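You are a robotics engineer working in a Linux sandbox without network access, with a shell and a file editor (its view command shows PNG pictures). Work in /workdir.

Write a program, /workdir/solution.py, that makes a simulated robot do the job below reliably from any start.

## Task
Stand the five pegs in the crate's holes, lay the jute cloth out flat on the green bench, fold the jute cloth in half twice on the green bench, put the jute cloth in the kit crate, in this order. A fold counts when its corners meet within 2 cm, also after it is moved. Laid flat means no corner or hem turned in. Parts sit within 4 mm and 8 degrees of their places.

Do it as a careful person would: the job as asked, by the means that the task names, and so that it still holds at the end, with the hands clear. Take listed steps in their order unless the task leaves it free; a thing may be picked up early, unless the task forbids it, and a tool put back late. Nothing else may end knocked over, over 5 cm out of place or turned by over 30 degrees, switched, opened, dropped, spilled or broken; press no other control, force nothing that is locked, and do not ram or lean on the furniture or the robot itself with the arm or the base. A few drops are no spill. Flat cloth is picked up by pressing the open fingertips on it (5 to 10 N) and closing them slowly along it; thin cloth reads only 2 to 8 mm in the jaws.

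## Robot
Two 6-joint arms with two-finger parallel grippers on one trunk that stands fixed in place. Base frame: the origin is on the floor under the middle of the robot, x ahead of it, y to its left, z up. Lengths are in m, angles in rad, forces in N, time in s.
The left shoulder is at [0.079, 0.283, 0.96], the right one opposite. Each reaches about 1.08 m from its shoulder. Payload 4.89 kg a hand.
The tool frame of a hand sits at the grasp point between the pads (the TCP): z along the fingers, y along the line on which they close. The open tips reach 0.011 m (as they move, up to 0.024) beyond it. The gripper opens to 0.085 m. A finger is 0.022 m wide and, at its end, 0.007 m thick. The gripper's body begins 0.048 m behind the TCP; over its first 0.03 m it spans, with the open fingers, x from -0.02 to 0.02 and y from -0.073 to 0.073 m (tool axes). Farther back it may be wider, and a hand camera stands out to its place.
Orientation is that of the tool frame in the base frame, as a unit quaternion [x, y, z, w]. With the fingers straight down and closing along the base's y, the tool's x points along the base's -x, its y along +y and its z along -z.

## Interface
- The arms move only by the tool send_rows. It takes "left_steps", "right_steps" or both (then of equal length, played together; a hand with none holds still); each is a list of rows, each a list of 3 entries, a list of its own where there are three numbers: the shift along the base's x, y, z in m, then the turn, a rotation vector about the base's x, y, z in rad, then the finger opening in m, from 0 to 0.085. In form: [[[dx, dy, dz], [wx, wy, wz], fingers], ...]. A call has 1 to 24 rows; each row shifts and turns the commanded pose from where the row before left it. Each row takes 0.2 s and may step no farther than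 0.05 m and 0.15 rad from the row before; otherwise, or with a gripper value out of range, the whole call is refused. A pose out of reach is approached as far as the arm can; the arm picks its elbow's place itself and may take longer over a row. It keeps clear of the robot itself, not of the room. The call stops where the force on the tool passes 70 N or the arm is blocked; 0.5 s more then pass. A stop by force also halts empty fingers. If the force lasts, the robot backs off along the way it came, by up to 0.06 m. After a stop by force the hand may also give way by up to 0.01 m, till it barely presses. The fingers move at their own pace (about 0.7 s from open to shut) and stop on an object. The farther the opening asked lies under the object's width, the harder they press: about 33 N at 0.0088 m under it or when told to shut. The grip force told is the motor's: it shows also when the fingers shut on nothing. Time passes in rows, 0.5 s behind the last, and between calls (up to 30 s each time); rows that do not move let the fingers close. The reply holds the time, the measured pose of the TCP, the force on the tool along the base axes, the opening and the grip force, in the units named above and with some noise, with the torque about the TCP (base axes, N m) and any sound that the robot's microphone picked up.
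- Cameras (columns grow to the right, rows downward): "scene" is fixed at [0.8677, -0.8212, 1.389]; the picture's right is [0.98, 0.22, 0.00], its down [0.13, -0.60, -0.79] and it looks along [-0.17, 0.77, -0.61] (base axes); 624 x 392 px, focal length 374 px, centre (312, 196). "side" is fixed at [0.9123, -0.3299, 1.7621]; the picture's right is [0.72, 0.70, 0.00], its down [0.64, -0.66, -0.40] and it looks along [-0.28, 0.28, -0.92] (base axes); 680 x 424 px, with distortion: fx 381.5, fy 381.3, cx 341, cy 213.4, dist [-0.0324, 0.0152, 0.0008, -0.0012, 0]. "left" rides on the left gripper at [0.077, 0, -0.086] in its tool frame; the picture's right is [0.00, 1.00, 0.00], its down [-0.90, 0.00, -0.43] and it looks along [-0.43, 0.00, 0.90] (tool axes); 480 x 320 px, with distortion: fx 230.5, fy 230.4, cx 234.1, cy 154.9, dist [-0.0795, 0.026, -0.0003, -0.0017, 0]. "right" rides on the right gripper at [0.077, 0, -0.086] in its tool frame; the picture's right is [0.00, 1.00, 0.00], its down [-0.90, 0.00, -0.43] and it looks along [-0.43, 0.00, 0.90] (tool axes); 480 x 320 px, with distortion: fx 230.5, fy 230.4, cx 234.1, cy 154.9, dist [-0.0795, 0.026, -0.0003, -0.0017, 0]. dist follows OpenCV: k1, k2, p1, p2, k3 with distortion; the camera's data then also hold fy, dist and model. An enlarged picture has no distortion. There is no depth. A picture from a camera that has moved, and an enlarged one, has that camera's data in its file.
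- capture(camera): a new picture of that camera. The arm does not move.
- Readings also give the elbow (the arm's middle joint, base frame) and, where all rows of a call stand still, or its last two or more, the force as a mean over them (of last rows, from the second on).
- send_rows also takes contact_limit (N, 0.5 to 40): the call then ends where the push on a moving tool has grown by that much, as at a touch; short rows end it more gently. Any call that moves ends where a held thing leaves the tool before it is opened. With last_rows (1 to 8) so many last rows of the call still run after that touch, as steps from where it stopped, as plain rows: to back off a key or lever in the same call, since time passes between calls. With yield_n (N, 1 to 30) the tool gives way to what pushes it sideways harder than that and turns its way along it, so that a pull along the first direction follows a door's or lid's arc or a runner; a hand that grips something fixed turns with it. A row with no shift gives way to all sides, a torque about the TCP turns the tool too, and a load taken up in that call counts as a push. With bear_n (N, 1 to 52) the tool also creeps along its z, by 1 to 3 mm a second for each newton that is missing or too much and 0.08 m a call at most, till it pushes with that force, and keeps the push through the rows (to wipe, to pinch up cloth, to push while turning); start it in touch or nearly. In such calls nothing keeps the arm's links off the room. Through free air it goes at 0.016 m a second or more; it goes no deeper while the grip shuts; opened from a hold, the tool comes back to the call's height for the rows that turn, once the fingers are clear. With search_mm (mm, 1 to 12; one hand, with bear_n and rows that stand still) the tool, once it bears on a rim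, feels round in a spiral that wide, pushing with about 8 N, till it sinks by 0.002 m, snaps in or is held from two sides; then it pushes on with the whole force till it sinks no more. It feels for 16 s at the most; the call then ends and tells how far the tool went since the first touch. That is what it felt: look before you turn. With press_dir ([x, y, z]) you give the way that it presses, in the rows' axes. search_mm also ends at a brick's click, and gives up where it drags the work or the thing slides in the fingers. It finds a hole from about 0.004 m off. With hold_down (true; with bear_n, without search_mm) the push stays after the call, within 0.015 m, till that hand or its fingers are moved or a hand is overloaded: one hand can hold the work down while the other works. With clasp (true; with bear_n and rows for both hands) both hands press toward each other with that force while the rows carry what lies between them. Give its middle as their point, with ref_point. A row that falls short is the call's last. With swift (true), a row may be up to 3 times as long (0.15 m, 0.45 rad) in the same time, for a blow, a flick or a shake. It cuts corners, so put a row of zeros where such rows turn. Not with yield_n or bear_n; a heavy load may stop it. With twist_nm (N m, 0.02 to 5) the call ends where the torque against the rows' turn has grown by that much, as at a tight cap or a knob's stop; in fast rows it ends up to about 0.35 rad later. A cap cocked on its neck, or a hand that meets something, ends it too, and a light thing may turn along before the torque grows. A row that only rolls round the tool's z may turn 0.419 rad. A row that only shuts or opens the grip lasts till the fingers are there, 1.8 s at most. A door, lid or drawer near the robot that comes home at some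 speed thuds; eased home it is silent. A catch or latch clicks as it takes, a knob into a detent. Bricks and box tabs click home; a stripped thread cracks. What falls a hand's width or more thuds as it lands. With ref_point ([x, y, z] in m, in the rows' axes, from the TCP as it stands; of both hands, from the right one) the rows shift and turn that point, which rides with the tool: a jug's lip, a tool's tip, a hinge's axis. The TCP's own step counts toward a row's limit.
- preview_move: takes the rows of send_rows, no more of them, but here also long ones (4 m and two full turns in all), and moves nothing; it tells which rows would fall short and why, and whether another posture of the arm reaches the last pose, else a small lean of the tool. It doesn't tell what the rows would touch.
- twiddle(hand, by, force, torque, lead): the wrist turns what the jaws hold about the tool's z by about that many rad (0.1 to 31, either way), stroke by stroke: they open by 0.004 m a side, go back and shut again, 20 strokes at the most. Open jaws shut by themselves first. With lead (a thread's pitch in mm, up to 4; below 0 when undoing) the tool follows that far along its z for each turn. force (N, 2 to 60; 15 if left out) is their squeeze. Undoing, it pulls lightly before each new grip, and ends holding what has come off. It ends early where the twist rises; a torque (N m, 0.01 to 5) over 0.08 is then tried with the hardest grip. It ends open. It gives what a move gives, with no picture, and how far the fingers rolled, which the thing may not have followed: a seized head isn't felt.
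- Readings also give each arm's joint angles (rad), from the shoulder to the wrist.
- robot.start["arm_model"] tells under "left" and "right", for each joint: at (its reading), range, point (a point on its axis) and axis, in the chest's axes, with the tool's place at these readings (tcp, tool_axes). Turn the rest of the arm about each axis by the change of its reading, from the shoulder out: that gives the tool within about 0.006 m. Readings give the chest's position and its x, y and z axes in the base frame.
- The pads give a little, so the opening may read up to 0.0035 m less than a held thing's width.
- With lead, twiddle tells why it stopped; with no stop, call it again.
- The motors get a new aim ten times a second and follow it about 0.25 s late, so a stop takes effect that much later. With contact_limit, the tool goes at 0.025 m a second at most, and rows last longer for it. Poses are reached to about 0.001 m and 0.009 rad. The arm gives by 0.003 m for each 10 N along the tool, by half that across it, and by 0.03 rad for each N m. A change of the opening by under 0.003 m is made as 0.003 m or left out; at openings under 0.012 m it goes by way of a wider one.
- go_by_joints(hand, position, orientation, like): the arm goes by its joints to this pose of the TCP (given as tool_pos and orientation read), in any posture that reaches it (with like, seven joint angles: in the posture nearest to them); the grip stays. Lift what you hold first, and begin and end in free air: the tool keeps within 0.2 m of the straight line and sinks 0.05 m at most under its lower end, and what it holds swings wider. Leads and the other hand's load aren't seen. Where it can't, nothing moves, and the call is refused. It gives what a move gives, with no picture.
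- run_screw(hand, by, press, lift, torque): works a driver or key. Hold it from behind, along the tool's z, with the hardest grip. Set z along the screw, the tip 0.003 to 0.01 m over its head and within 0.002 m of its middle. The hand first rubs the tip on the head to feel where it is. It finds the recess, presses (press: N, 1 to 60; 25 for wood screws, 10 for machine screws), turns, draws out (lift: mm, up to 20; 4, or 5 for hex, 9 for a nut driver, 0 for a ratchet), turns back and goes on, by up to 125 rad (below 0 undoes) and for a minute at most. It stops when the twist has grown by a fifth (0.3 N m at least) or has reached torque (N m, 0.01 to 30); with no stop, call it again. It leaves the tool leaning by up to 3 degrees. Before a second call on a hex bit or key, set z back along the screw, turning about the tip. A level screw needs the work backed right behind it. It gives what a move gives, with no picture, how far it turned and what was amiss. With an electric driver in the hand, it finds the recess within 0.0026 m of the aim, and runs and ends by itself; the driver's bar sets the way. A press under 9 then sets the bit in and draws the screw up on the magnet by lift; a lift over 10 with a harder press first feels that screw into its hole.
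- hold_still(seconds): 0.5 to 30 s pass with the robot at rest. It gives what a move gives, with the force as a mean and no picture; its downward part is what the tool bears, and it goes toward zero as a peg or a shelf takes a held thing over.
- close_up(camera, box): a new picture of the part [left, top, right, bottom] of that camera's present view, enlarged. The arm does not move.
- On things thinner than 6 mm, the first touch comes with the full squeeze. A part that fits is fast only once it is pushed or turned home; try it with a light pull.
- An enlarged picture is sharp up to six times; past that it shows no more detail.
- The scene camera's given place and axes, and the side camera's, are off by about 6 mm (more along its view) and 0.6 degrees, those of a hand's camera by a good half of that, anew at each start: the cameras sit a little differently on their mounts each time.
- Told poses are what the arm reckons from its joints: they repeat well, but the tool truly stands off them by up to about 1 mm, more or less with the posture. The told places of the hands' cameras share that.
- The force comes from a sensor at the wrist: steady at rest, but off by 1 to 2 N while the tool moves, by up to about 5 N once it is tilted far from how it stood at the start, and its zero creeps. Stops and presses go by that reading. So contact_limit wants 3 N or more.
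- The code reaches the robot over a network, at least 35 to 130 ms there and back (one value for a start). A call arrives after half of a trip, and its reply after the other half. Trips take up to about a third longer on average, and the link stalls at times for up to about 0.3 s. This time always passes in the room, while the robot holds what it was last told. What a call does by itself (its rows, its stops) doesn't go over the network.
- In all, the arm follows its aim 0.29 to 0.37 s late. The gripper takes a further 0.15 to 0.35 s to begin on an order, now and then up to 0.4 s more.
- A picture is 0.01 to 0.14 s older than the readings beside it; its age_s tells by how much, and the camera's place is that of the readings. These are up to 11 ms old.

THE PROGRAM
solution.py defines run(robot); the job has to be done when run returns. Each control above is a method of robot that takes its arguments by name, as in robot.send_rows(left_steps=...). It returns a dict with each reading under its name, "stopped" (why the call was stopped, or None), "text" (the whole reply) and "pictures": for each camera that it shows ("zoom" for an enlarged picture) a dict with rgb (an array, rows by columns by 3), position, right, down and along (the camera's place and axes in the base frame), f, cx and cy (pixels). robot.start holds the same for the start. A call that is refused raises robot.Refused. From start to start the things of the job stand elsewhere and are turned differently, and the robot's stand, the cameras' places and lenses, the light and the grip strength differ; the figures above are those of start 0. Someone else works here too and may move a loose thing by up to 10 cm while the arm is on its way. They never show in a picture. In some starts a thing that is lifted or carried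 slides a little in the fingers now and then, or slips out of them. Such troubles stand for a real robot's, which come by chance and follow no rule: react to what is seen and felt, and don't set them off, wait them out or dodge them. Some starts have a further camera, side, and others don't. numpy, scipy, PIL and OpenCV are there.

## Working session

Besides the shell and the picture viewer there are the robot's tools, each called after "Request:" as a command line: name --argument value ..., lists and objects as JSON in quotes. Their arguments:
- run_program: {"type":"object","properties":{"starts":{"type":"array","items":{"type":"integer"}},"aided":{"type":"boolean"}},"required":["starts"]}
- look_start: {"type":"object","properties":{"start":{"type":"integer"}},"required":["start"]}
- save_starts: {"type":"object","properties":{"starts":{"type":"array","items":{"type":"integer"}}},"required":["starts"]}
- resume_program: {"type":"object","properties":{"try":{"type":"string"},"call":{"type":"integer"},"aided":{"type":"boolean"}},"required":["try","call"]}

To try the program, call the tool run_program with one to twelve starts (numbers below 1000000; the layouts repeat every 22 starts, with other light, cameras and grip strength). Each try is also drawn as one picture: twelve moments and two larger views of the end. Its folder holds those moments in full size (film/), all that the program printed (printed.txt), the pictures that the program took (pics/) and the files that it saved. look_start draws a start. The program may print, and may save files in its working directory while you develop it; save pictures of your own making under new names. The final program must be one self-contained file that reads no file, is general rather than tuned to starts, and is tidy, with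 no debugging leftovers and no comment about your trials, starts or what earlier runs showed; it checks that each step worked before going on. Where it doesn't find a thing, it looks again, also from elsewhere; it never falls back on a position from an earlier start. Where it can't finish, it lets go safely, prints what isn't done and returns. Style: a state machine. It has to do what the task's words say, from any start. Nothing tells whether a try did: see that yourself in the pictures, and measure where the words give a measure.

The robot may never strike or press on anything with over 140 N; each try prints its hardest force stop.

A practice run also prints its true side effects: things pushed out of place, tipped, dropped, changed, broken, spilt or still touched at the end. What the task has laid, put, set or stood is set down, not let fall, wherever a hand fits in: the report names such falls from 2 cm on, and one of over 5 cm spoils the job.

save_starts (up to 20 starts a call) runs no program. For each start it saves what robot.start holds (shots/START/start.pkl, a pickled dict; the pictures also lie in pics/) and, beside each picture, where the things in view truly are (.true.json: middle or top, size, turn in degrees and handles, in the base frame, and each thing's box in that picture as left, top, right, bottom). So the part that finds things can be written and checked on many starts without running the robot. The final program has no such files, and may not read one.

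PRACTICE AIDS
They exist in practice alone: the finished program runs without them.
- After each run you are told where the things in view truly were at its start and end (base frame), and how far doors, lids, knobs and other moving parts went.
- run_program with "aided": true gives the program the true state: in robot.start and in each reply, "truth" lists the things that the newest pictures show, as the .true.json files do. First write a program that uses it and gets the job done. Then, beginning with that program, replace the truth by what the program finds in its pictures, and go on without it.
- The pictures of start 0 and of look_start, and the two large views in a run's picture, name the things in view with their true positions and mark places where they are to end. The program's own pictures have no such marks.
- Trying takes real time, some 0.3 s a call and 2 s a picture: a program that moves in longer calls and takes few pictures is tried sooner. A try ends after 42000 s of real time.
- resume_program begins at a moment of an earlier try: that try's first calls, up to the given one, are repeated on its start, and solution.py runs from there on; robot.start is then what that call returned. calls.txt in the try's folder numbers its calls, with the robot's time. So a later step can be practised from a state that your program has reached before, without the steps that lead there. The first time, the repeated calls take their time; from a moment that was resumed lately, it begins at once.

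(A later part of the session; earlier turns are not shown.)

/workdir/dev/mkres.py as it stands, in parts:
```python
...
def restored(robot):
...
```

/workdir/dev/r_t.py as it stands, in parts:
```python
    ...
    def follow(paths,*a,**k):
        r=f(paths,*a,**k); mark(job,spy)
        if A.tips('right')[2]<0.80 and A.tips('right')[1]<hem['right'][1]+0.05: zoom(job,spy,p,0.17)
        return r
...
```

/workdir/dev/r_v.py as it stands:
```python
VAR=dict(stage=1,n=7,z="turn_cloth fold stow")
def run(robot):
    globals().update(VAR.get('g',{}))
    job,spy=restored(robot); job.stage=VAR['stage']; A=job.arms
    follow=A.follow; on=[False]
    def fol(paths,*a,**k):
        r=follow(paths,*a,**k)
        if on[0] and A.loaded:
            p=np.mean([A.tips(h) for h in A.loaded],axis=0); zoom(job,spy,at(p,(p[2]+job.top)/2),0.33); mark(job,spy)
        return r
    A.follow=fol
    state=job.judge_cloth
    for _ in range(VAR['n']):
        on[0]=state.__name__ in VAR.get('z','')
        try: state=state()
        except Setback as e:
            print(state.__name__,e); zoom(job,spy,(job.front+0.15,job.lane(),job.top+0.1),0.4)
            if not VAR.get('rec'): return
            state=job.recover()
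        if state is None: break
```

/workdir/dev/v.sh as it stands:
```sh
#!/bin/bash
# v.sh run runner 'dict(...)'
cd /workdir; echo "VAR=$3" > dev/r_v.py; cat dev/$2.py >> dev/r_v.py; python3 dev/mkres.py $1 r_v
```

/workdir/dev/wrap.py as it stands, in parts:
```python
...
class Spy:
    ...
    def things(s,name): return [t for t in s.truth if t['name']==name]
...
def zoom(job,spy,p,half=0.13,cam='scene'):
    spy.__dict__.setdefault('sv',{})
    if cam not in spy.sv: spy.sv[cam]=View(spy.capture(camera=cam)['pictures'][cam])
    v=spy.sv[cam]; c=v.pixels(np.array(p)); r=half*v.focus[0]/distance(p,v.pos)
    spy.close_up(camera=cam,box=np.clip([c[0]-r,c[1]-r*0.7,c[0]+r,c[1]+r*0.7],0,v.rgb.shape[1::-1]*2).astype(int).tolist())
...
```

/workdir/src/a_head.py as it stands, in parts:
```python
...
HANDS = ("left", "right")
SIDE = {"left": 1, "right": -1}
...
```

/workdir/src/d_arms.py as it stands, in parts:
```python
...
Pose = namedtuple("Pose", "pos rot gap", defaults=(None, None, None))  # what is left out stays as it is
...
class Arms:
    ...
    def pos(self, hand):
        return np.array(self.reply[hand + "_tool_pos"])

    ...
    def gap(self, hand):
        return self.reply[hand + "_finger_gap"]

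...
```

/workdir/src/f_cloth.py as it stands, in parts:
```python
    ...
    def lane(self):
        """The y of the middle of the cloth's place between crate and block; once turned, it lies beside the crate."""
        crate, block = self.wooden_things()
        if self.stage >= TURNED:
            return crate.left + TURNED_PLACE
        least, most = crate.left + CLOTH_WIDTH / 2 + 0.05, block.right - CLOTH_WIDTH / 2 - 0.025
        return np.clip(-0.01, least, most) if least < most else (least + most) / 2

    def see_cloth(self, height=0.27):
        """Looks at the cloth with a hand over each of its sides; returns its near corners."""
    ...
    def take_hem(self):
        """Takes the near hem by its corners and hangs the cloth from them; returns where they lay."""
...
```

View /tmp/m.png

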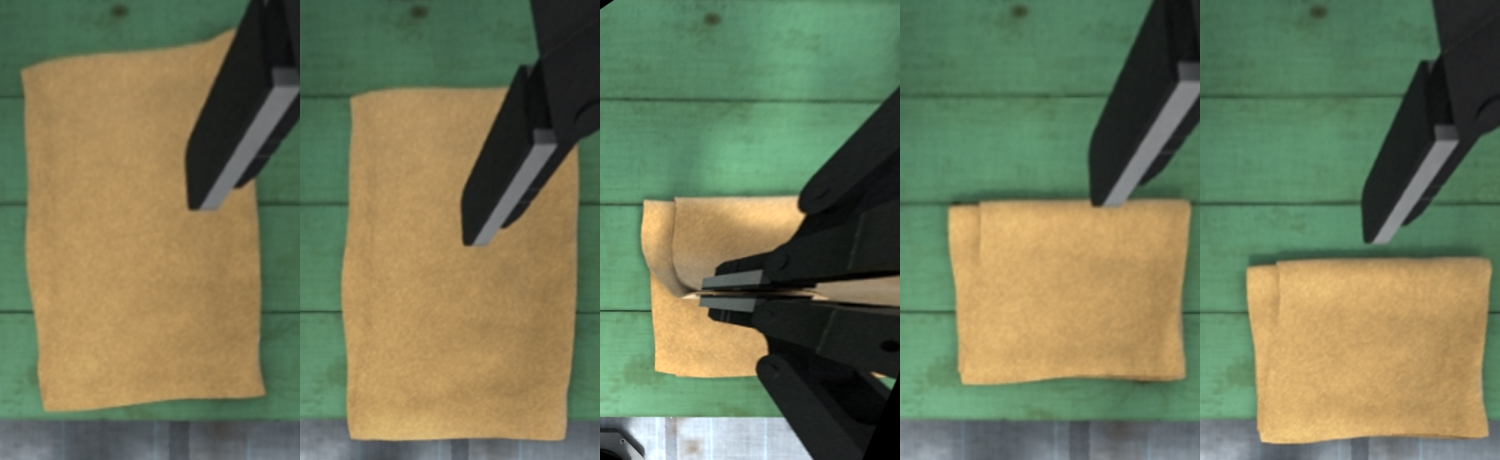

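```bash
cd /workdir; cat dev/r_t.py dev/r_t2.py; cat > dev/r_st.py <<'EOF'
def run(robot):
    job,spy=restored(robot); job.stage=1; A=job.arms
    job.see_cloth(); job.take_hem()
    for k in range(8):
        A.follow({h:[Pose()]*4 for h in HANDS})
        C=np.array(spy.things('jute cloth')[0]['own_corners'])*1000
        print(k,[A.reply[h+'_ft_force'] for h in HANDS],[A.gap(h) for h in HANDS],round(1000*(A.pos('left')[1]-A.pos('right')[1]),1),C[0,1]-C[1,1],C[3,1]-C[2,1])
        if k%2==0: zoom(job,spy,(job.front+0.05,job.lane(),job.top+0.17),0.24)
        A.follow({h:[Pose(A.pos(h)+SIDE[h]*0.001*Y)] for h in HANDS})
EOF
dev/v.sh 040_start58 r_st 0
```

```text
def run(robot):
    job,spy=restored(robot); job.folds=1; A=job.arms
    job.overhang_hem=lambda: job.see_cloth(0.2)
    hem=job.see_cloth(0.2); p=hem['right']+(0.08,0.08,0.01)
    f=A.follow
    def follow(paths,*a,**k):
        r=f(paths,*a,**k); mark(job,spy)
        if A.tips('right')[2]<0.80 and A.tips('right')[1]<hem['right'][1]+0.05: zoom(job,spy,p,0.17)
        return r
    A.follow=follow
    job.fold_twice(); A.follow=f
    job.see_cloth(); zoom(job,spy,p,0.17)
    c=corner(job.cloth,-X,-Y)
    A.move(right=by_tips(at(c+(-0.06,0.07,0),job.top+0.075),edgewise(1,1.2),FULL_GAP)); A.look('right')
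    A.move(right=by_tips(at(c+(-0.06,0.07,0),job.top+0.03),lean(upright(np.pi),X,1.0),FULL_GAP)) if 0 else None
    A.move(right=by_tips(at(c+(-0.02,0.07,0),job.top+0.08),pitched(X,0.8),FULL_GAP)); A.look('right')
def run(robot):
    job,spy=restored(robot); job.folds=2; A=job.arms
    C=np.array(spy.things('jute cloth')[0]['own_corners']); c=C[1]; p=at(c+(0.09,0.08,0),0.75)
    zoom(job,spy,p,0.15)
    A.move(right=by_tips(at(c+(-0.03,0.08,0),job.top+0.12),pitched(X,0.8),FULL_GAP))
    A.move(right=by_tips(at(c+(0.0,0.08,0),job.top+0.07),pitched(X,0.8),FULL_GAP)); A.look('right')
```

Request:
resume_program --try "040_start58" --call 197 --aided true

```text
start 58: the program ran to its end; ended at 370 s after 34 calls; force stops 0; side effects: jute cover is still touched; picture: runs/045_start58/film.png
truly, at the start (base frame, m): ground peg middle [0.74, 0.243, 0.798], turned -95.0 degrees; ground peg middle [0.78, 0.288, 0.798], turned -95.0 degrees; ground peg middle [0.812, 0.237, 0.798], turned -95.0 degrees; ground peg middle [0.852, 0.282, 0.798], turned -95.0 degrees; ground peg middle [0.884, 0.231, 0.798], turned -95.0 degrees; jute cloth middle [0.746, -0.001, 0.743], its own corners [[0.603, 0.159, 0.741], [0.603, -0.185, 0.742], [0.635, -0.084, 0.742], [0.745, 0.069, 0.743]], 54% lying open; green bench top [0.86, -0.01, 0.74], turned -90.0 degrees; kit crate top [0.839, -0.37, 0.745], turned -90.0 degrees; peg block middle [0.816, 0.264, 0.757], turned -95.0 degrees; kit crate middle [0.82, -0.37, 0.76], turned -90.0 degrees
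truly, at the end (base frame, m): ground peg middle [0.673, -0.465, 0.798], turned 101.0 degrees; ground peg middle [0.672, -0.323, 0.798], turned 97.0 degrees; ground peg middle [0.674, -0.418, 0.798], turned 101.0 degrees; ground peg middle [0.674, -0.274, 0.798], turned 96.0 degrees; ground peg middle [0.674, -0.371, 0.798], turned 100.0 degrees; jute cloth middle [0.64, -0.01, 0.891], its own corners [[0.637, 0.173, 0.997], [0.638, -0.188, 0.997], [0.639, -0.187, 0.998], [0.638, 0.171, 0.994]], 8% lying open; green bench top [0.86, -0.01, 0.74], turned -90.0 degrees; kit crate top [0.835, -0.371, 0.745], turned -90.0 degrees; peg block middle [0.816, 0.264, 0.757], turned -95.0 degrees; kit crate middle [0.816, -0.371, 0.76], turned -90.0 degrees
0 [[0.0, -1.0, -1.4], [-0.4, -0.3, 0.2]] [0.0022, 0.0022] 332.8 350.0 347.0
1 [[-0.4, -1.0, -1.0], [-0.4, 0.4, -0.2]] [0.0022, 0.0022] 334.4 350.0 349.0
2 [[0.0, -1.4, -1.1], [-0.1, 0.2, -0.1]] [0.0022, 0.0022] 336.1 353.0 350.0
3 [[-0.1, -1.6, -0.8], [0.1, 0.9, 0.2]] [0.0022, 0.0022] 337.9 355.0 352.0
4 [[-0.1, -2.9, -0.9], [-0.1, 1.8, 0.2]] [0.0022, 0.0022] 339.9 357.0 354.0
5 [[-0.1, -4.1, -1.2], [0.1, 3.7, 0.0]] [0.0022, 0.0022] 341.0 357.0 355.0
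6 [[0.3, -6.3, -1.4], [0.1, 5.4, 0.0]] [0.0022, 0.0022] 342.5 359.0 356.0
7 [[0.0, -6.9, -1.7], [0.1, 6.3, 0.0]] [0.0022, 0.0022] 343.1 360.0 357.0
```

```bash
cd /workdir && ls && cat build.sh && wc -l src/* && cat src/a_head.py src/b_view.py
```

```text
build.sh
dev
pics
runs
shots
solution.py
src
src_bak_026
src_bak_034
src_bak_040
start0
#!/bin/bash
cd /workdir
if [ -z "$1" ]; then cat src/[a-z]_*.py > solution.py; else cat src/[a-z]_*.py dev/wrap.py dev/$1.py > solution.py; fi
python3 -c "import ast;ast.parse(open('solution.py').read())" && wc -l solution.py
   79 src/a_head.py
   75 src/b_view.py
  215 src/c_see.py
  169 src/d_arms.py
  300 src/e_pegs.py
  227 src/f_cloth.py
   89 src/g_run.py
 1154 total
"""Stands five pegs in the crate's holes, spreads the jute cloth, folds it twice and lays it in the crate.

The left hand draws each peg by its head and passes it to the right hand, which sets it.  Whenever the
cloth has to be lifted it is first slid a little over the bench's front edge, so that the jaws can take
it by its faces without curling a corner.  Every place comes from the pictures of the two hand cameras;
the bench is taken to stand square to the robot.
"""
import re
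from collections import Counter, namedtuple
from contextlib import suppress
from itertools import combinations

import cv2
import numpy as np
from scipy import ndimage, optimize
from scipy.spatial.transform import Rotation

STEPS = ("stand the pegs in the crate", "lay the cloth flat", "fold it once", "fold it twice", "put it in the crate")
HANDS = ("left", "right")
SIDE = {"left": 1, "right": -1}
X, Y, Z = np.eye(3)

# Sizes of the robot and of the things, in metres.
FULL_GAP = 0.085
ARM_LENGTH, WRIST_OFFSET, WRIST_LINK, HAND_LENGTH = 0.805, 0.133, 0.1, 0.242
PEG_COUNT = 5
PEG_SPAN = 0.101  # from the middle of the head to the tip
HEAD_WIDTH, SHAFT_WIDTH = 0.024, 0.009
HOLE_PITCH, HOLE_DEPTH, RAIL_HEIGHT = 0.048, 0.035, 0.040
HEAD_HEIGHT = RAIL_HEIGHT - HOLE_DEPTH + PEG_SPAN  # over the bench, in the block as in the crate
CRATE_LENGTH, CRATE_WIDTH, RAIL_WIDTH, CRATE_WALL = 0.33, 0.24, 0.044, 0.006
CLOTH_LENGTH, CLOTH_WIDTH = 0.436, 0.355
BLOCK_RIM = 0.022  # from a peg to the block's side

# The cloth's stages and, from the flat one on, its size along x and y and the height of its edges.
HEAP, FLAT, HALVED, TURNED, QUARTERED = range(-1, 4)
CLOTH_SHAPES = ((CLOTH_LENGTH, CLOTH_WIDTH), (CLOTH_LENGTH / 2, CLOTH_WIDTH), (CLOTH_WIDTH, CLOTH_LENGTH / 2),
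                (CLOTH_WIDTH / 2, CLOTH_LENGTH / 2))
CLOTH_LEVELS = (0.002, 0.004, 0.004, 0.006)
TURNED_PLACE = 0.165  # from the crate to the middle of the turned cloth

# How things are held: lengths in metres, angles in radians.
HEAD_PITCH = 0.3  # between the left hand and a peg that it draws
SHAFT_PITCH = 0.9  # between the right hand and a peg that it sets
SHAFT_GRIP = 0.045  # from the head to the right hand's grip
EDGE_PITCH = 1.15  # of a hand that takes cloth at the bench's edge
OVERHANG = 0.024
HEM_INSET = 0.012  # from the cloth's side to the middle of a finger
PRESS_ROWS = 12  # still rows in which the fingertips settle on the cloth
TURNED_WAY = ((-0.5, 1.05, 0), (-0.47, 0.88, 0), (-0.02, 0.46, 0.1), (0.3, 0.18, 0.2), (0.39, 0.083, 0.25))
FOLD_WAY = ((0.69, 0.505, 0.3), (0.62, 0.345, 0.2), (0.3, 0.23, 0.25), (0.3, 0.23, 0.25))  # in lengths of the cloth

MOST_SETBACKS, MOST_VISITS = 8, 16  # in the whole job, and to one state


class Setback(Exception):
    """A step did not work out; the job looks again and goes on from what it finds."""


def unit(v):
    return np.asarray(v, float) / np.linalg.norm(v)


def at(point, z):
    return np.array([point[0], point[1], z], float)


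def heading(v):
    return float(np.arctan2(v[1], v[0]))


def distance(a, b):
    return np.linalg.norm(np.subtract(a, b), axis=-1)


def nearest(points, goal, within):
    """The point nearest to goal, or None if none is that near."""
    return min((p for p in points if distance(p, goal) < within), key=lambda p: distance(p, goal), default=None)


# ---------------------------------------------------------------- cameras

class View:
    """A picture with its camera.

    mount is the camera's shift and turn from its told place, in its own axes.  Colours are given
    relative to green, the bench's colour in this camera, which takes out the light and the colour cast.
    """

    def __init__(self, picture, mount=np.zeros(6), green=1.0):
        told = np.array([picture["right"], picture["down"], picture["along"]], float)
        self.rgb = (np.asarray(picture["rgb"]) / green).astype(np.float32)
        self.pos = np.asarray(picture["position"], float) + mount[:3] @ told
        self.axes = Rotation.from_rotvec(mount[3:]).as_matrix().T @ told
        self.focus = np.array([picture["f"], picture.get("fy", picture["f"])], float)
        self.centre = np.array([picture["cx"], picture["cy"]], float) - 0.5
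        self.dist = picture.get("dist", np.zeros(5))

    def pixels(self, points):
        local = (points - self.pos) @ self.axes.T
        x, y = np.moveaxis(local[..., :2] / np.maximum(local[..., 2:], 1e-3), -1, 0)
        k1, k2, p1, p2, k3 = self.dist
        r2 = np.minimum(x * x + y * y, 3.0)
        radial = 1 + r2 * (k1 + r2 * (k2 + r2 * k3))
        bent = np.stack([x * radial + 2 * p1 * x * y + p2 * (r2 + 2 * x * x),
                         y * radial + 2 * p2 * x * y + p1 * (r2 + 2 * y * y)], -1)
        return np.clip(bent, -9, 9) * self.focus + self.centre

    def colours(self, points):
        """The colours at a two-dimensional array of points; black where they are out of the picture."""
        return cv2.remap(self.rgb, self.pixels(points).astype(np.float32), None, cv2.INTER_LINEAR)

    def ray(self, point):
        return self.pos, unit(point - self.pos)

    def hide_fingers(self, pos, rot):
        """Blacks out the corners of the picture in which the fully open fingers stand."""
        tips = pos + rot.apply([(0.012, side * (FULL_GAP / 2 - 0.006), 0.012) for side in (-1, 1)])
        (left, row), (right, _) = self.pixels(tips).astype(int)
        self.rgb[row:, :left] = self.rgb[row:, right:] = 0


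def mount_error(picture, pos, rot):
    """How a hand's camera sits off its told place, from the outline of the fully open pads."""
    stretches = (((-0.011, 0, -0.012), (-0.011, 0, 0.006), (-1, 0, 0)),
                 ((-0.006, 0, 0.0112), (0.006, 0, 0.0112), (0, 0, 1)),
                 ((0.0103, 0.001, 0.0093), (0.0103, 0.006, 0.0093), (0.4, 0, 0.3)))
    inner, outer = (pos + rot.apply([(point + Y * FULL_GAP / 2 + side * np.array(out)) * (1, finger, 1)
                                     for first, last, out in stretches for finger in (-1, 1)
                                     for point in np.linspace(first, last, 10)]) for side in (-0.001, 0.001))

    def contrast(view, shifts):
        moved = -shifts[:, None] @ view.axes
        step = np.abs(view.colours(inner + moved) - view.colours(outer + moved)).sum(-1)
        return np.sqrt(step).sum(-1)

    def mount(values):
        return np.r_[values[:3], 0, 0, 20 * values[3]]

    shifts = np.mgrid[-9:10, -9:10, -14:15].reshape(3, -1).T * 0.001
    rough = np.r_[shifts[np.argmax(contrast(View(picture), shifts))], 0]
    fit = optimize.minimize(lambda values: -contrast(View(picture, mount(values)), np.zeros((1, 3)))[0], rough,
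                            method="Nelder-Mead",
                            options={"initial_simplex": rough + 0.0005 * np.eye(5, 4), "xatol": 2e-5, "fatol": 0.1})
    return mount(fit.x)


def bench_green(pictures):
    pixels = np.concatenate([np.reshape(p["rgb"], (-1, 3)) for p in pictures]).astype(float)
    green = pixels[pixels[:, 1] > 1.12 * np.maximum(pixels[:, 0], pixels[:, 2]) + 3]
    if len(green) < len(pixels) / 50:
        raise Setback("the green bench is not in sight")
    return np.median(green, axis=0)
```

```bash
cd /workdir && cat src/f_cloth.py src/g_run.py
```

```text
    # ---- cloth

    def wooden_things(self):
        return self.crate, block_under(self.drawn)

    def size(self):
        """The length and width that the cloth should have now."""
        return CLOTH_SHAPES[max(self.stage, FLAT)]

    def lane(self):
        """The y of the middle of the cloth's place between crate and block; once turned, it lies beside the crate."""
        crate, block = self.wooden_things()
        if self.stage >= TURNED:
            return crate.left + TURNED_PLACE
        least, most = crate.left + CLOTH_WIDTH / 2 + 0.05, block.right - CLOTH_WIDTH / 2 - 0.025
        return np.clip(-0.01, least, most) if least < most else (least + most) / 2

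    def see_cloth(self, height=0.27):
        """Looks at the cloth with a hand over each of its sides; returns its near corners."""
        arms = self.arms
        middle = np.array([self.front + 0.25, self.lane(), self.top + CLOTH_LEVELS[max(self.stage, FLAT)]])
        arms.move(**{hand: arms.reaching(hand, middle + (-0.17, SIDE[hand] * (self.size()[1] / 2 + 0.01), height),
                                         lean(upright(0), X, -0.15), FULL_GAP) for hand in HANDS})
        self.cloth = find_cloth([arms.look(hand) for hand in HANDS], level_grid(middle, 0.33, 0.42), self.wooden_things())
        return near_hem(self.cloth)

    def judge_cloth(self):
        """Measures the cloth and goes on with what its shape calls for."""
        self.see_cloth()
        lengths, widths, missing = measure_cloth(self.cloth)
        overhanging = self.cloth[:, 0].min() < self.front + 0.002
        for stage, (length, width) in enumerate(CLOTH_SHAPES[:self.stage + 1]):
            slack = 0.015 if stage == FLAT else 0.02
            if np.allclose(widths, width, atol=slack) and lengths.max() < length + slack:
                if overhanging and lengths.min() > length - 0.09:
                    self.stage = stage
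                    return self.draw_onto_bench
                if lengths.min() > length - slack and missing < slack * 0.7:
                    self.stage, self.done = stage, (2, 3, 3, 4)[stage]
                    return (self.fold, self.turn_cloth, self.fold, self.stow)[stage]
        self.stage, self.done = HEAP, 1
        return self.spread

    def slide(self, strokes, rots, gap=0.0):
        """Presses the fingertips on the cloth and takes it along; strokes holds each hand's start and end."""
        arms = self.arms
        poses = {hand: by_tips(at(strokes[hand][0], self.top + 0.009), rots[hand], gap) for hand in strokes}
        arms.follow({hand: [shifted(pose, 0.05 * Z), pose] for hand, pose in poses.items()}, (0.045, 0.02))
        arms.follow({hand: [Pose()] * PRESS_ROWS + [Pose(arms.pos(hand) + at(end - start, 0)), Pose()]
                     for hand, (start, end) in strokes.items()}, 0.015, bear_n=6)
        arms.follow({hand: [Pose(arms.pos(hand) + 0.05 * Z)] for hand in strokes}, 0.02)

    def draw_onto_bench(self):
        arms, far = self.arms, far_corners(self.cloth)
        shift = X * max(self.front + 0.015 + self.size()[0] - min(end[0] for end in far.values()), 0.01)
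        spots = {hand: at(far[hand] - (0.04, SIDE[hand] * 0.025, 0), self.top) for hand in HANDS}
        while not all(arms.reaches(hand, by_tips(spots[hand] + shift + 0.04 * Z, edgewise(pitch)))
                      for hand, pitch in (("left", 0.75), ("right", 0.5))):
            spots = {hand: spot - 0.01 * X for hand, spot in spots.items()}
        rots = {hand: arms.reaching(hand, spots[hand] + shift + 0.04 * Z, edgewise(0.3)).rot for hand in HANDS}
        self.slide({hand: (spot, spot + shift) for hand, spot in spots.items()}, rots)
        return self.judge_cloth

    def overhang_hem(self):
        """Slides the near hem over the bench's edge, square and in the lane; returns its corners."""
        hem = near_hem(self.cloth)
        for _ in range(3):
            width = distance(*hem.values())
            if abs(width - self.size()[1]) > 0.035:
                raise Setback("the cloth's near hem does not lie free")
            across = unit(hem["left"] - hem["right"])
            inward = np.cross(across, Z) * (OVERHANG + 0.016)
            self.slide({hand: (hem[hand] + inward - SIDE[hand] * 0.023 * across,
                               at((self.front + 0.016, self.lane() + SIDE[hand] * (width / 2 - 0.023)), self.top))
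                        for hand in HANDS}, dict.fromkeys(HANDS, edgewise()))
            hem = self.see_cloth(0.2)
            if all(0.012 < self.front - end[0] < OVERHANG + 0.009 for end in hem.values()):
                return hem
        raise Setback("the cloth does not slide over the bench's edge")

    def take_overhang(self, ys, rot=edgewise(EDGE_PITCH)):
        """Brings a finger up under the overhanging cloth and closes the other one down on it."""
        def jaw(hand, x, z, gap):
            lower_tip = np.array([self.front + x, ys[hand], self.top + z])
            return by_tips(lower_tip + gap / 2 * np.array([np.cos(EDGE_PITCH), 0, np.sin(EDGE_PITCH)]), rot, gap)

        way = ((-0.045, 0.03), (-0.045, -0.035), (-0.01, -0.034), (-0.003, -0.02), (-0.003, -0.003))
        self.arms.follow({hand: [jaw(hand, x, z, 0.06) for x, z in way] for hand in ys},
                         (0.045, 0.025, 0.015, 0.012, 0.012))
        gaps = (0.06, 0.048, 0.036, 0.024, 0.013, 0, 0)
        self.arms.follow({hand: [jaw(hand, *way[-1], was)._replace(gap=gap) for was, gap in zip(gaps, gaps[1:])]
                          for hand in ys})
        for hand in ys:
            self.arms.confirm_grip(hand, 0.0007, 0.012)

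    def take_hem(self):
        """Takes the near hem by its corners and hangs the cloth from them; returns where they lay."""
        hem, length = self.overhang_hem(), self.size()[0]
        ys = {hand: hem[hand][1] - SIDE[hand] * HEM_INSET for hand in HANDS}
        self.take_overhang(ys)
        self.grips = np.mean(list(ys.values())), ys["left"] - ys["right"]
        self.carry([(0, 0.05, EDGE_PITCH - 0.1)], 0.025)
        self.carry([(0.23 * length, 0.64 * length, 0.45), (0.25 * length, length + 0.014, 0.05)])
        return hem

    def move_hem(self, stations, step=0.045):
        """Moves the held hem; a station is its middle, the way it is turned, and the hands' pitch in that way."""
        poses = []
        for middle, yaw, pitch in stations:
            turn = Rotation.from_euler("z", yaw)
            tips = {hand: middle + turn.apply(SIDE[hand] * Y * self.grips[1] / 2) for hand in HANDS}
            poses.append(self.arms.reaching_all(tips, turn * edgewise(pitch)))
        self.arms.follow({hand: [both[hand] for both in poses] for hand in HANDS}, step)

    def carry(self, way, step=0.045):
        """Moves the held hem along the lane; way lists its distance from the front edge, its height and the pitch."""
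        self.move_hem([(np.array([self.front + x, self.grips[0], self.top + z]), 0, pitch) for x, z, pitch in way], step)

    def hang_over_edge(self):
        length = self.size()[0]
        self.carry([(-0.05, length + 0.014, 0), (-0.05, length - 0.066, 0), (0.05, length - 0.106, 0)])

    def spread(self):
        """Drags the hanging cloth over the front edge and lays it down toward the back of the bench."""
        arms = self.arms
        self.take_hem()
        self.hang_over_edge()
        end = CLOTH_LENGTH - 0.014
        while not all(arms.reaches(hand, by_tips(at((self.front + end + 0.015, arms.tips(hand)[1]), self.top + 0.04),
                                                 edgewise(0.6))) for hand in HANDS):
            end -= 0.005
        self.carry([(end - 0.08, 0.08, 0.3), (end, 0.028, 0.5)], (0.045, 0.025))
        arms.follow({hand: [Pose(gap=0.03)] for hand in HANDS})
        self.carry([(end + 0.03, 0.06, 0.5), (end - 0.1, 0.2, 0.3)], (0.02, 0.045))
        self.stage = FLAT
        return self.judge_cloth

    def fold(self):
        """Lays the lower half of the hanging cloth on the bench and brings the held hem back onto the free one."""
        arms, length = self.arms, self.size()[0]
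        hem = self.take_hem()
        self.hang_over_edge()
        self.carry([(x * length, z * length, pitch) for x, z, pitch in FOLD_WAY], 0.03)
        free = {}
        for hand in HANDS:
            points = level_grid(np.array([self.front + 0.02, hem[hand][1], hem[hand][2]]), 0.08, 0.06)
            free[hand] = corner(find_cloth([arms.look(hand)], points, self.wooden_things()), -X, SIDE[hand] * Y)
        across = unit(free["left"] - free["right"])
        inward, paths = np.cross(across, Z), {}
        for hand in HANDS:
            spot = free[hand] + inward * (self.front + 0.006 - hem[hand][0]) - SIDE[hand] * HEM_INSET * across
            paths[hand] = [by_tips(at(spot + inward * x, self.top + z), lean(upright(heading(-across)), inward, pitch))
                           for x, z, pitch in ((0.02, 0.04, 0.6), (0, 0.018, 0.8))]
        arms.follow(paths, (0.03, 0.02))
        arms.follow({hand: [Pose(gap=0.015), Pose(arms.pos(hand) - 0.035 * inward + 0.01 * Z),
                            Pose(arms.pos(hand) - 0.05 * inward + 0.14 * Z)] for hand in HANDS}, (0.02, 0.02, 0.045))
        self.stage += 1
        return self.judge_cloth

    def turn_cloth(self):
        """Hangs the once folded cloth from its four corners and lays it down with a short end toward the robot."""
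        arms, (length, width) = self.arms, self.size()
        self.take_hem()
        place = np.array([self.front + 0.015 + width / 2, self.crate.left + TURNED_PLACE, self.top])
        way = [(place + length * np.array([0, y, z]), np.pi / 2, -pitch) for y, z, pitch in TURNED_WAY]
        first = np.mean([arms.tips(hand) for hand in HANDS], axis=0)
        self.move_hem([(first + part * (way[0][0] - first), part * np.pi / 2, 0) for part in (0.25, 0.5, 0.75, 1)], 0.035)
        self.move_hem(way, 0.02)
        arms.follow({hand: [Pose(gap=0.02)] for hand in HANDS})
        self.move_hem([(place + (0, length / 2 + 0.01, z), np.pi / 2, -0.1) for z in (0.03, 0.15)], (0.02, 0.045))
        arms.move(left=Pose(arms.pos("left") + (0, 0.25, 0.05), upright(0)))
        self.stage = TURNED
        return self.judge_cloth

    def stow(self):
        """Takes the folded cloth where its four corners meet, hangs it, and lays it down lengthwise in the crate."""
        arms = self.arms
        for _ in range(3):
            near = corner(self.cloth, -X, Y)
            spot = near + (0.05, -0.06, 0)
            arms.move(left=self.resting()["left"])
            self.slide({"right": (spot, at((self.front + 0.025, spot[1]), self.top))}, {"right": upright(0)}, FULL_GAP)
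            arms.move(right=Pose(arms.pos("right") + (0, -0.1, 0.1)))
            self.see_cloth(0.2)
            near = corner(self.cloth, -X, Y)
            if self.front - near[0] > 0.014:
                break
        else:
            raise Setback("the cloth does not slide over the bench's edge")
        arms.move(left=self.resting()["left"])
        self.empty_crate = self.read_crate()
        arms.move(right=Pose(near + (-0.03, 0, 0.2), edgewise(0.6, np.pi / 2)))
        self.take_overhang({"right": near[1] - 0.018}, edgewise(EDGE_PITCH, np.pi / 2))
        crate, grip = self.crate, at(arms.tips("right"), self.top)
        size, held = at(self.size(), 0) * (1, -1, 0), at(grip - near, 0)
        turn = Rotation.from_euler("z", heading(crate.across))
        length, out = np.linalg.norm(size - held), unit(size - held)
        end, lay = crate.floor + 0.011 * crate.along + turn.apply(held - size / 2), turn.apply(out)

        def poses(origin, way, stations, turn=Rotation.identity()):
            return [arms.reaching("right", origin + way * along + Z * up, turn * edgewise(pitch, np.pi / 2))
                    for along, up, pitch in stations]

        lift = poses(grip, out, ((0, 0.04, 1.06), (0.1, 0.18, 0.52), (0.17, length + 0.03, 0.25),
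                                 (0.2, length + 0.07, 0.25)))
        lower = poses(end, lay, ((length + 0.012, length + 0.06, 0.25), (length + 0.012, length + 0.015, 0.25),
                                 (length - 0.03, length - 0.025, 0.25), (0.09, 0.11, 0.25), (0.02, 0.045, 0),
                                 (0.005, 0.018, 0)), Rotation.from_euler("z", min(heading(crate.across), 1.25)))
        arms.follow({"right": lift + lower[:1]}, (0.02, 0.035, 0.035, 0.035, 0.03))
        arms.follow({"right": lower[1:]}, (0.02, 0.02, 0.03, 0.02, 0.02))
        arms.follow({"right": [Pose(gap=0.035), Pose(arms.pos("right") + 0.05 * Z), Pose(arms.pos("right") + 0.18 * Z)]},
                    (0.02, 0.02, 0.045))
        arms.move(right=Pose(rot=upright(1)))
        return self.check_crate

    def check_crate(self):
        """The job is done when the cloth lies within the crate's walls and the pegs still stand."""
        view, crate = self.read_crate(), self.crate
        inside = newly_covered(self.empty_crate, view, level_grid(crate.floor, 0.135, 0.11))
        around = level_grid(crate.middle, 0.2, 0.16)
        outside = morph(is_brown(view.colours(around)) & ~crate.covers(around, 0.012), cv2.MORPH_OPEN, 4)
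        if inside < 0.6 * np.prod(self.size()) or outside.sum() > 500:
            raise Setback("the cloth does not lie in the crate")
        self.done = 0 if self.free else len(STEPS)
        return None

    # ---- setbacks

    def resting(self):
        """Poses in which the hands are clear of everything and of each other."""
        return {hand: Pose(np.array([self.front + 0.08, self.crate.left + 0.2 + SIDE[hand] * 0.35, self.top + 0.28]),
                           upright(0), FULL_GAP) for hand in HANDS}

    def withdraw(self, hands):
        """Opens those hands, draws them back along their fingers, and rests them."""
        arms = self.arms
        arms.follow({hand: [Pose(gap=max(arms.asked[hand], 0.04))] for hand in hands})
        arms.follow({hand: [Pose(arms.pos(hand) - 0.04 * arms.rot(hand).apply(Z) + 0.015 * Z)] for hand in hands}, 0.02)
        arms.follow({hand: [Pose(at(arms.pos(hand), max(arms.pos(hand)[2], self.top + 0.2)))] for hand in hands}, 0.03)
        for hand in sorted(hands, key=lambda hand: distance(arms.pos(hand), self.resting()[hand].pos)):
            arms.move(**{hand: self.resting()[hand]})

    def secure_peg(self):
        """Rests the empty hands and lifts a peg that is still held; returns the hand that has it."""
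        arms = self.arms
        holder = next((hand for hand in ("right", "left") if hand in arms.loaded and arms.holds(hand)), None)
        arms.loaded &= {holder}
        self.withdraw([hand for hand in HANDS if hand != holder])
        if holder:
            arms.move(0.02, **{holder: Pose(at(arms.pos(holder), self.top + 0.2))})
        return holder

    def recover_peg(self):
        """A peg that is still held gets two more tries and is then laid down."""
        holder = self.secure_peg()
        if holder is None:
            return self.choose_peg
        self.fumbles += 1
        if self.fumbles > 2:
            self.fumbles = 0
            self.lay_peg(holder)
            return self.choose_peg
        if holder == "left":
            return self.pass_peg
        self.read_crate()
        return self.set_peg

    def recover_cloth(self):
        """Lays down what is still held of the cloth."""
        arms = self.arms
        holders = [hand for hand in arms.loaded if arms.holds(hand) and arms.tips(hand)[2] > self.top + 0.05]
        arms.loaded = set()
        if holders:
            arms.follow({hand: [arms.reaching(hand, (self.front + x, self.lane() + SIDE[hand] * 0.16, self.top + z),
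                                              edgewise(0.3)) for x, z in ((0.05, 0.33), (0.33, 0.03))]
                         for hand in holders}, 0.03)
        self.withdraw(HANDS)
        return self.judge_cloth

    def recover(self):
        if self.front is None:
            return self.survey
        return self.recover_cloth if self.done else self.recover_peg

    def give_up(self):
        """Lays down what is held and takes the hands clear."""
        arms = self.arms
        if self.front is not None:
            with suppress(Setback, arms.robot.Refused):
                if self.done:
                    self.recover_cloth()
                elif self.secure_peg():
                    self.lay_peg(*arms.loaded)
            with suppress(Setback, arms.robot.Refused):
                self.withdraw(HANDS)

    # ---- the machine

    def run(self):
        state, visits, setbacks = self.survey, Counter(), 0
        while state:
            visits[state] += 1
            if visits[state] > MOST_VISITS or setbacks > MOST_SETBACKS:
                state = self.give_up
            try:
                state = state()
            except (Setback, self.arms.robot.Refused) as setback:
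                print(f"{state.__name__}: {setback}")
                state, setbacks = self.recover(), setbacks + 1
        if self.done < len(STEPS):
            print("Not done:", "; ".join(STEPS[self.done:]))


def run(robot):
    Job(robot).run()
```

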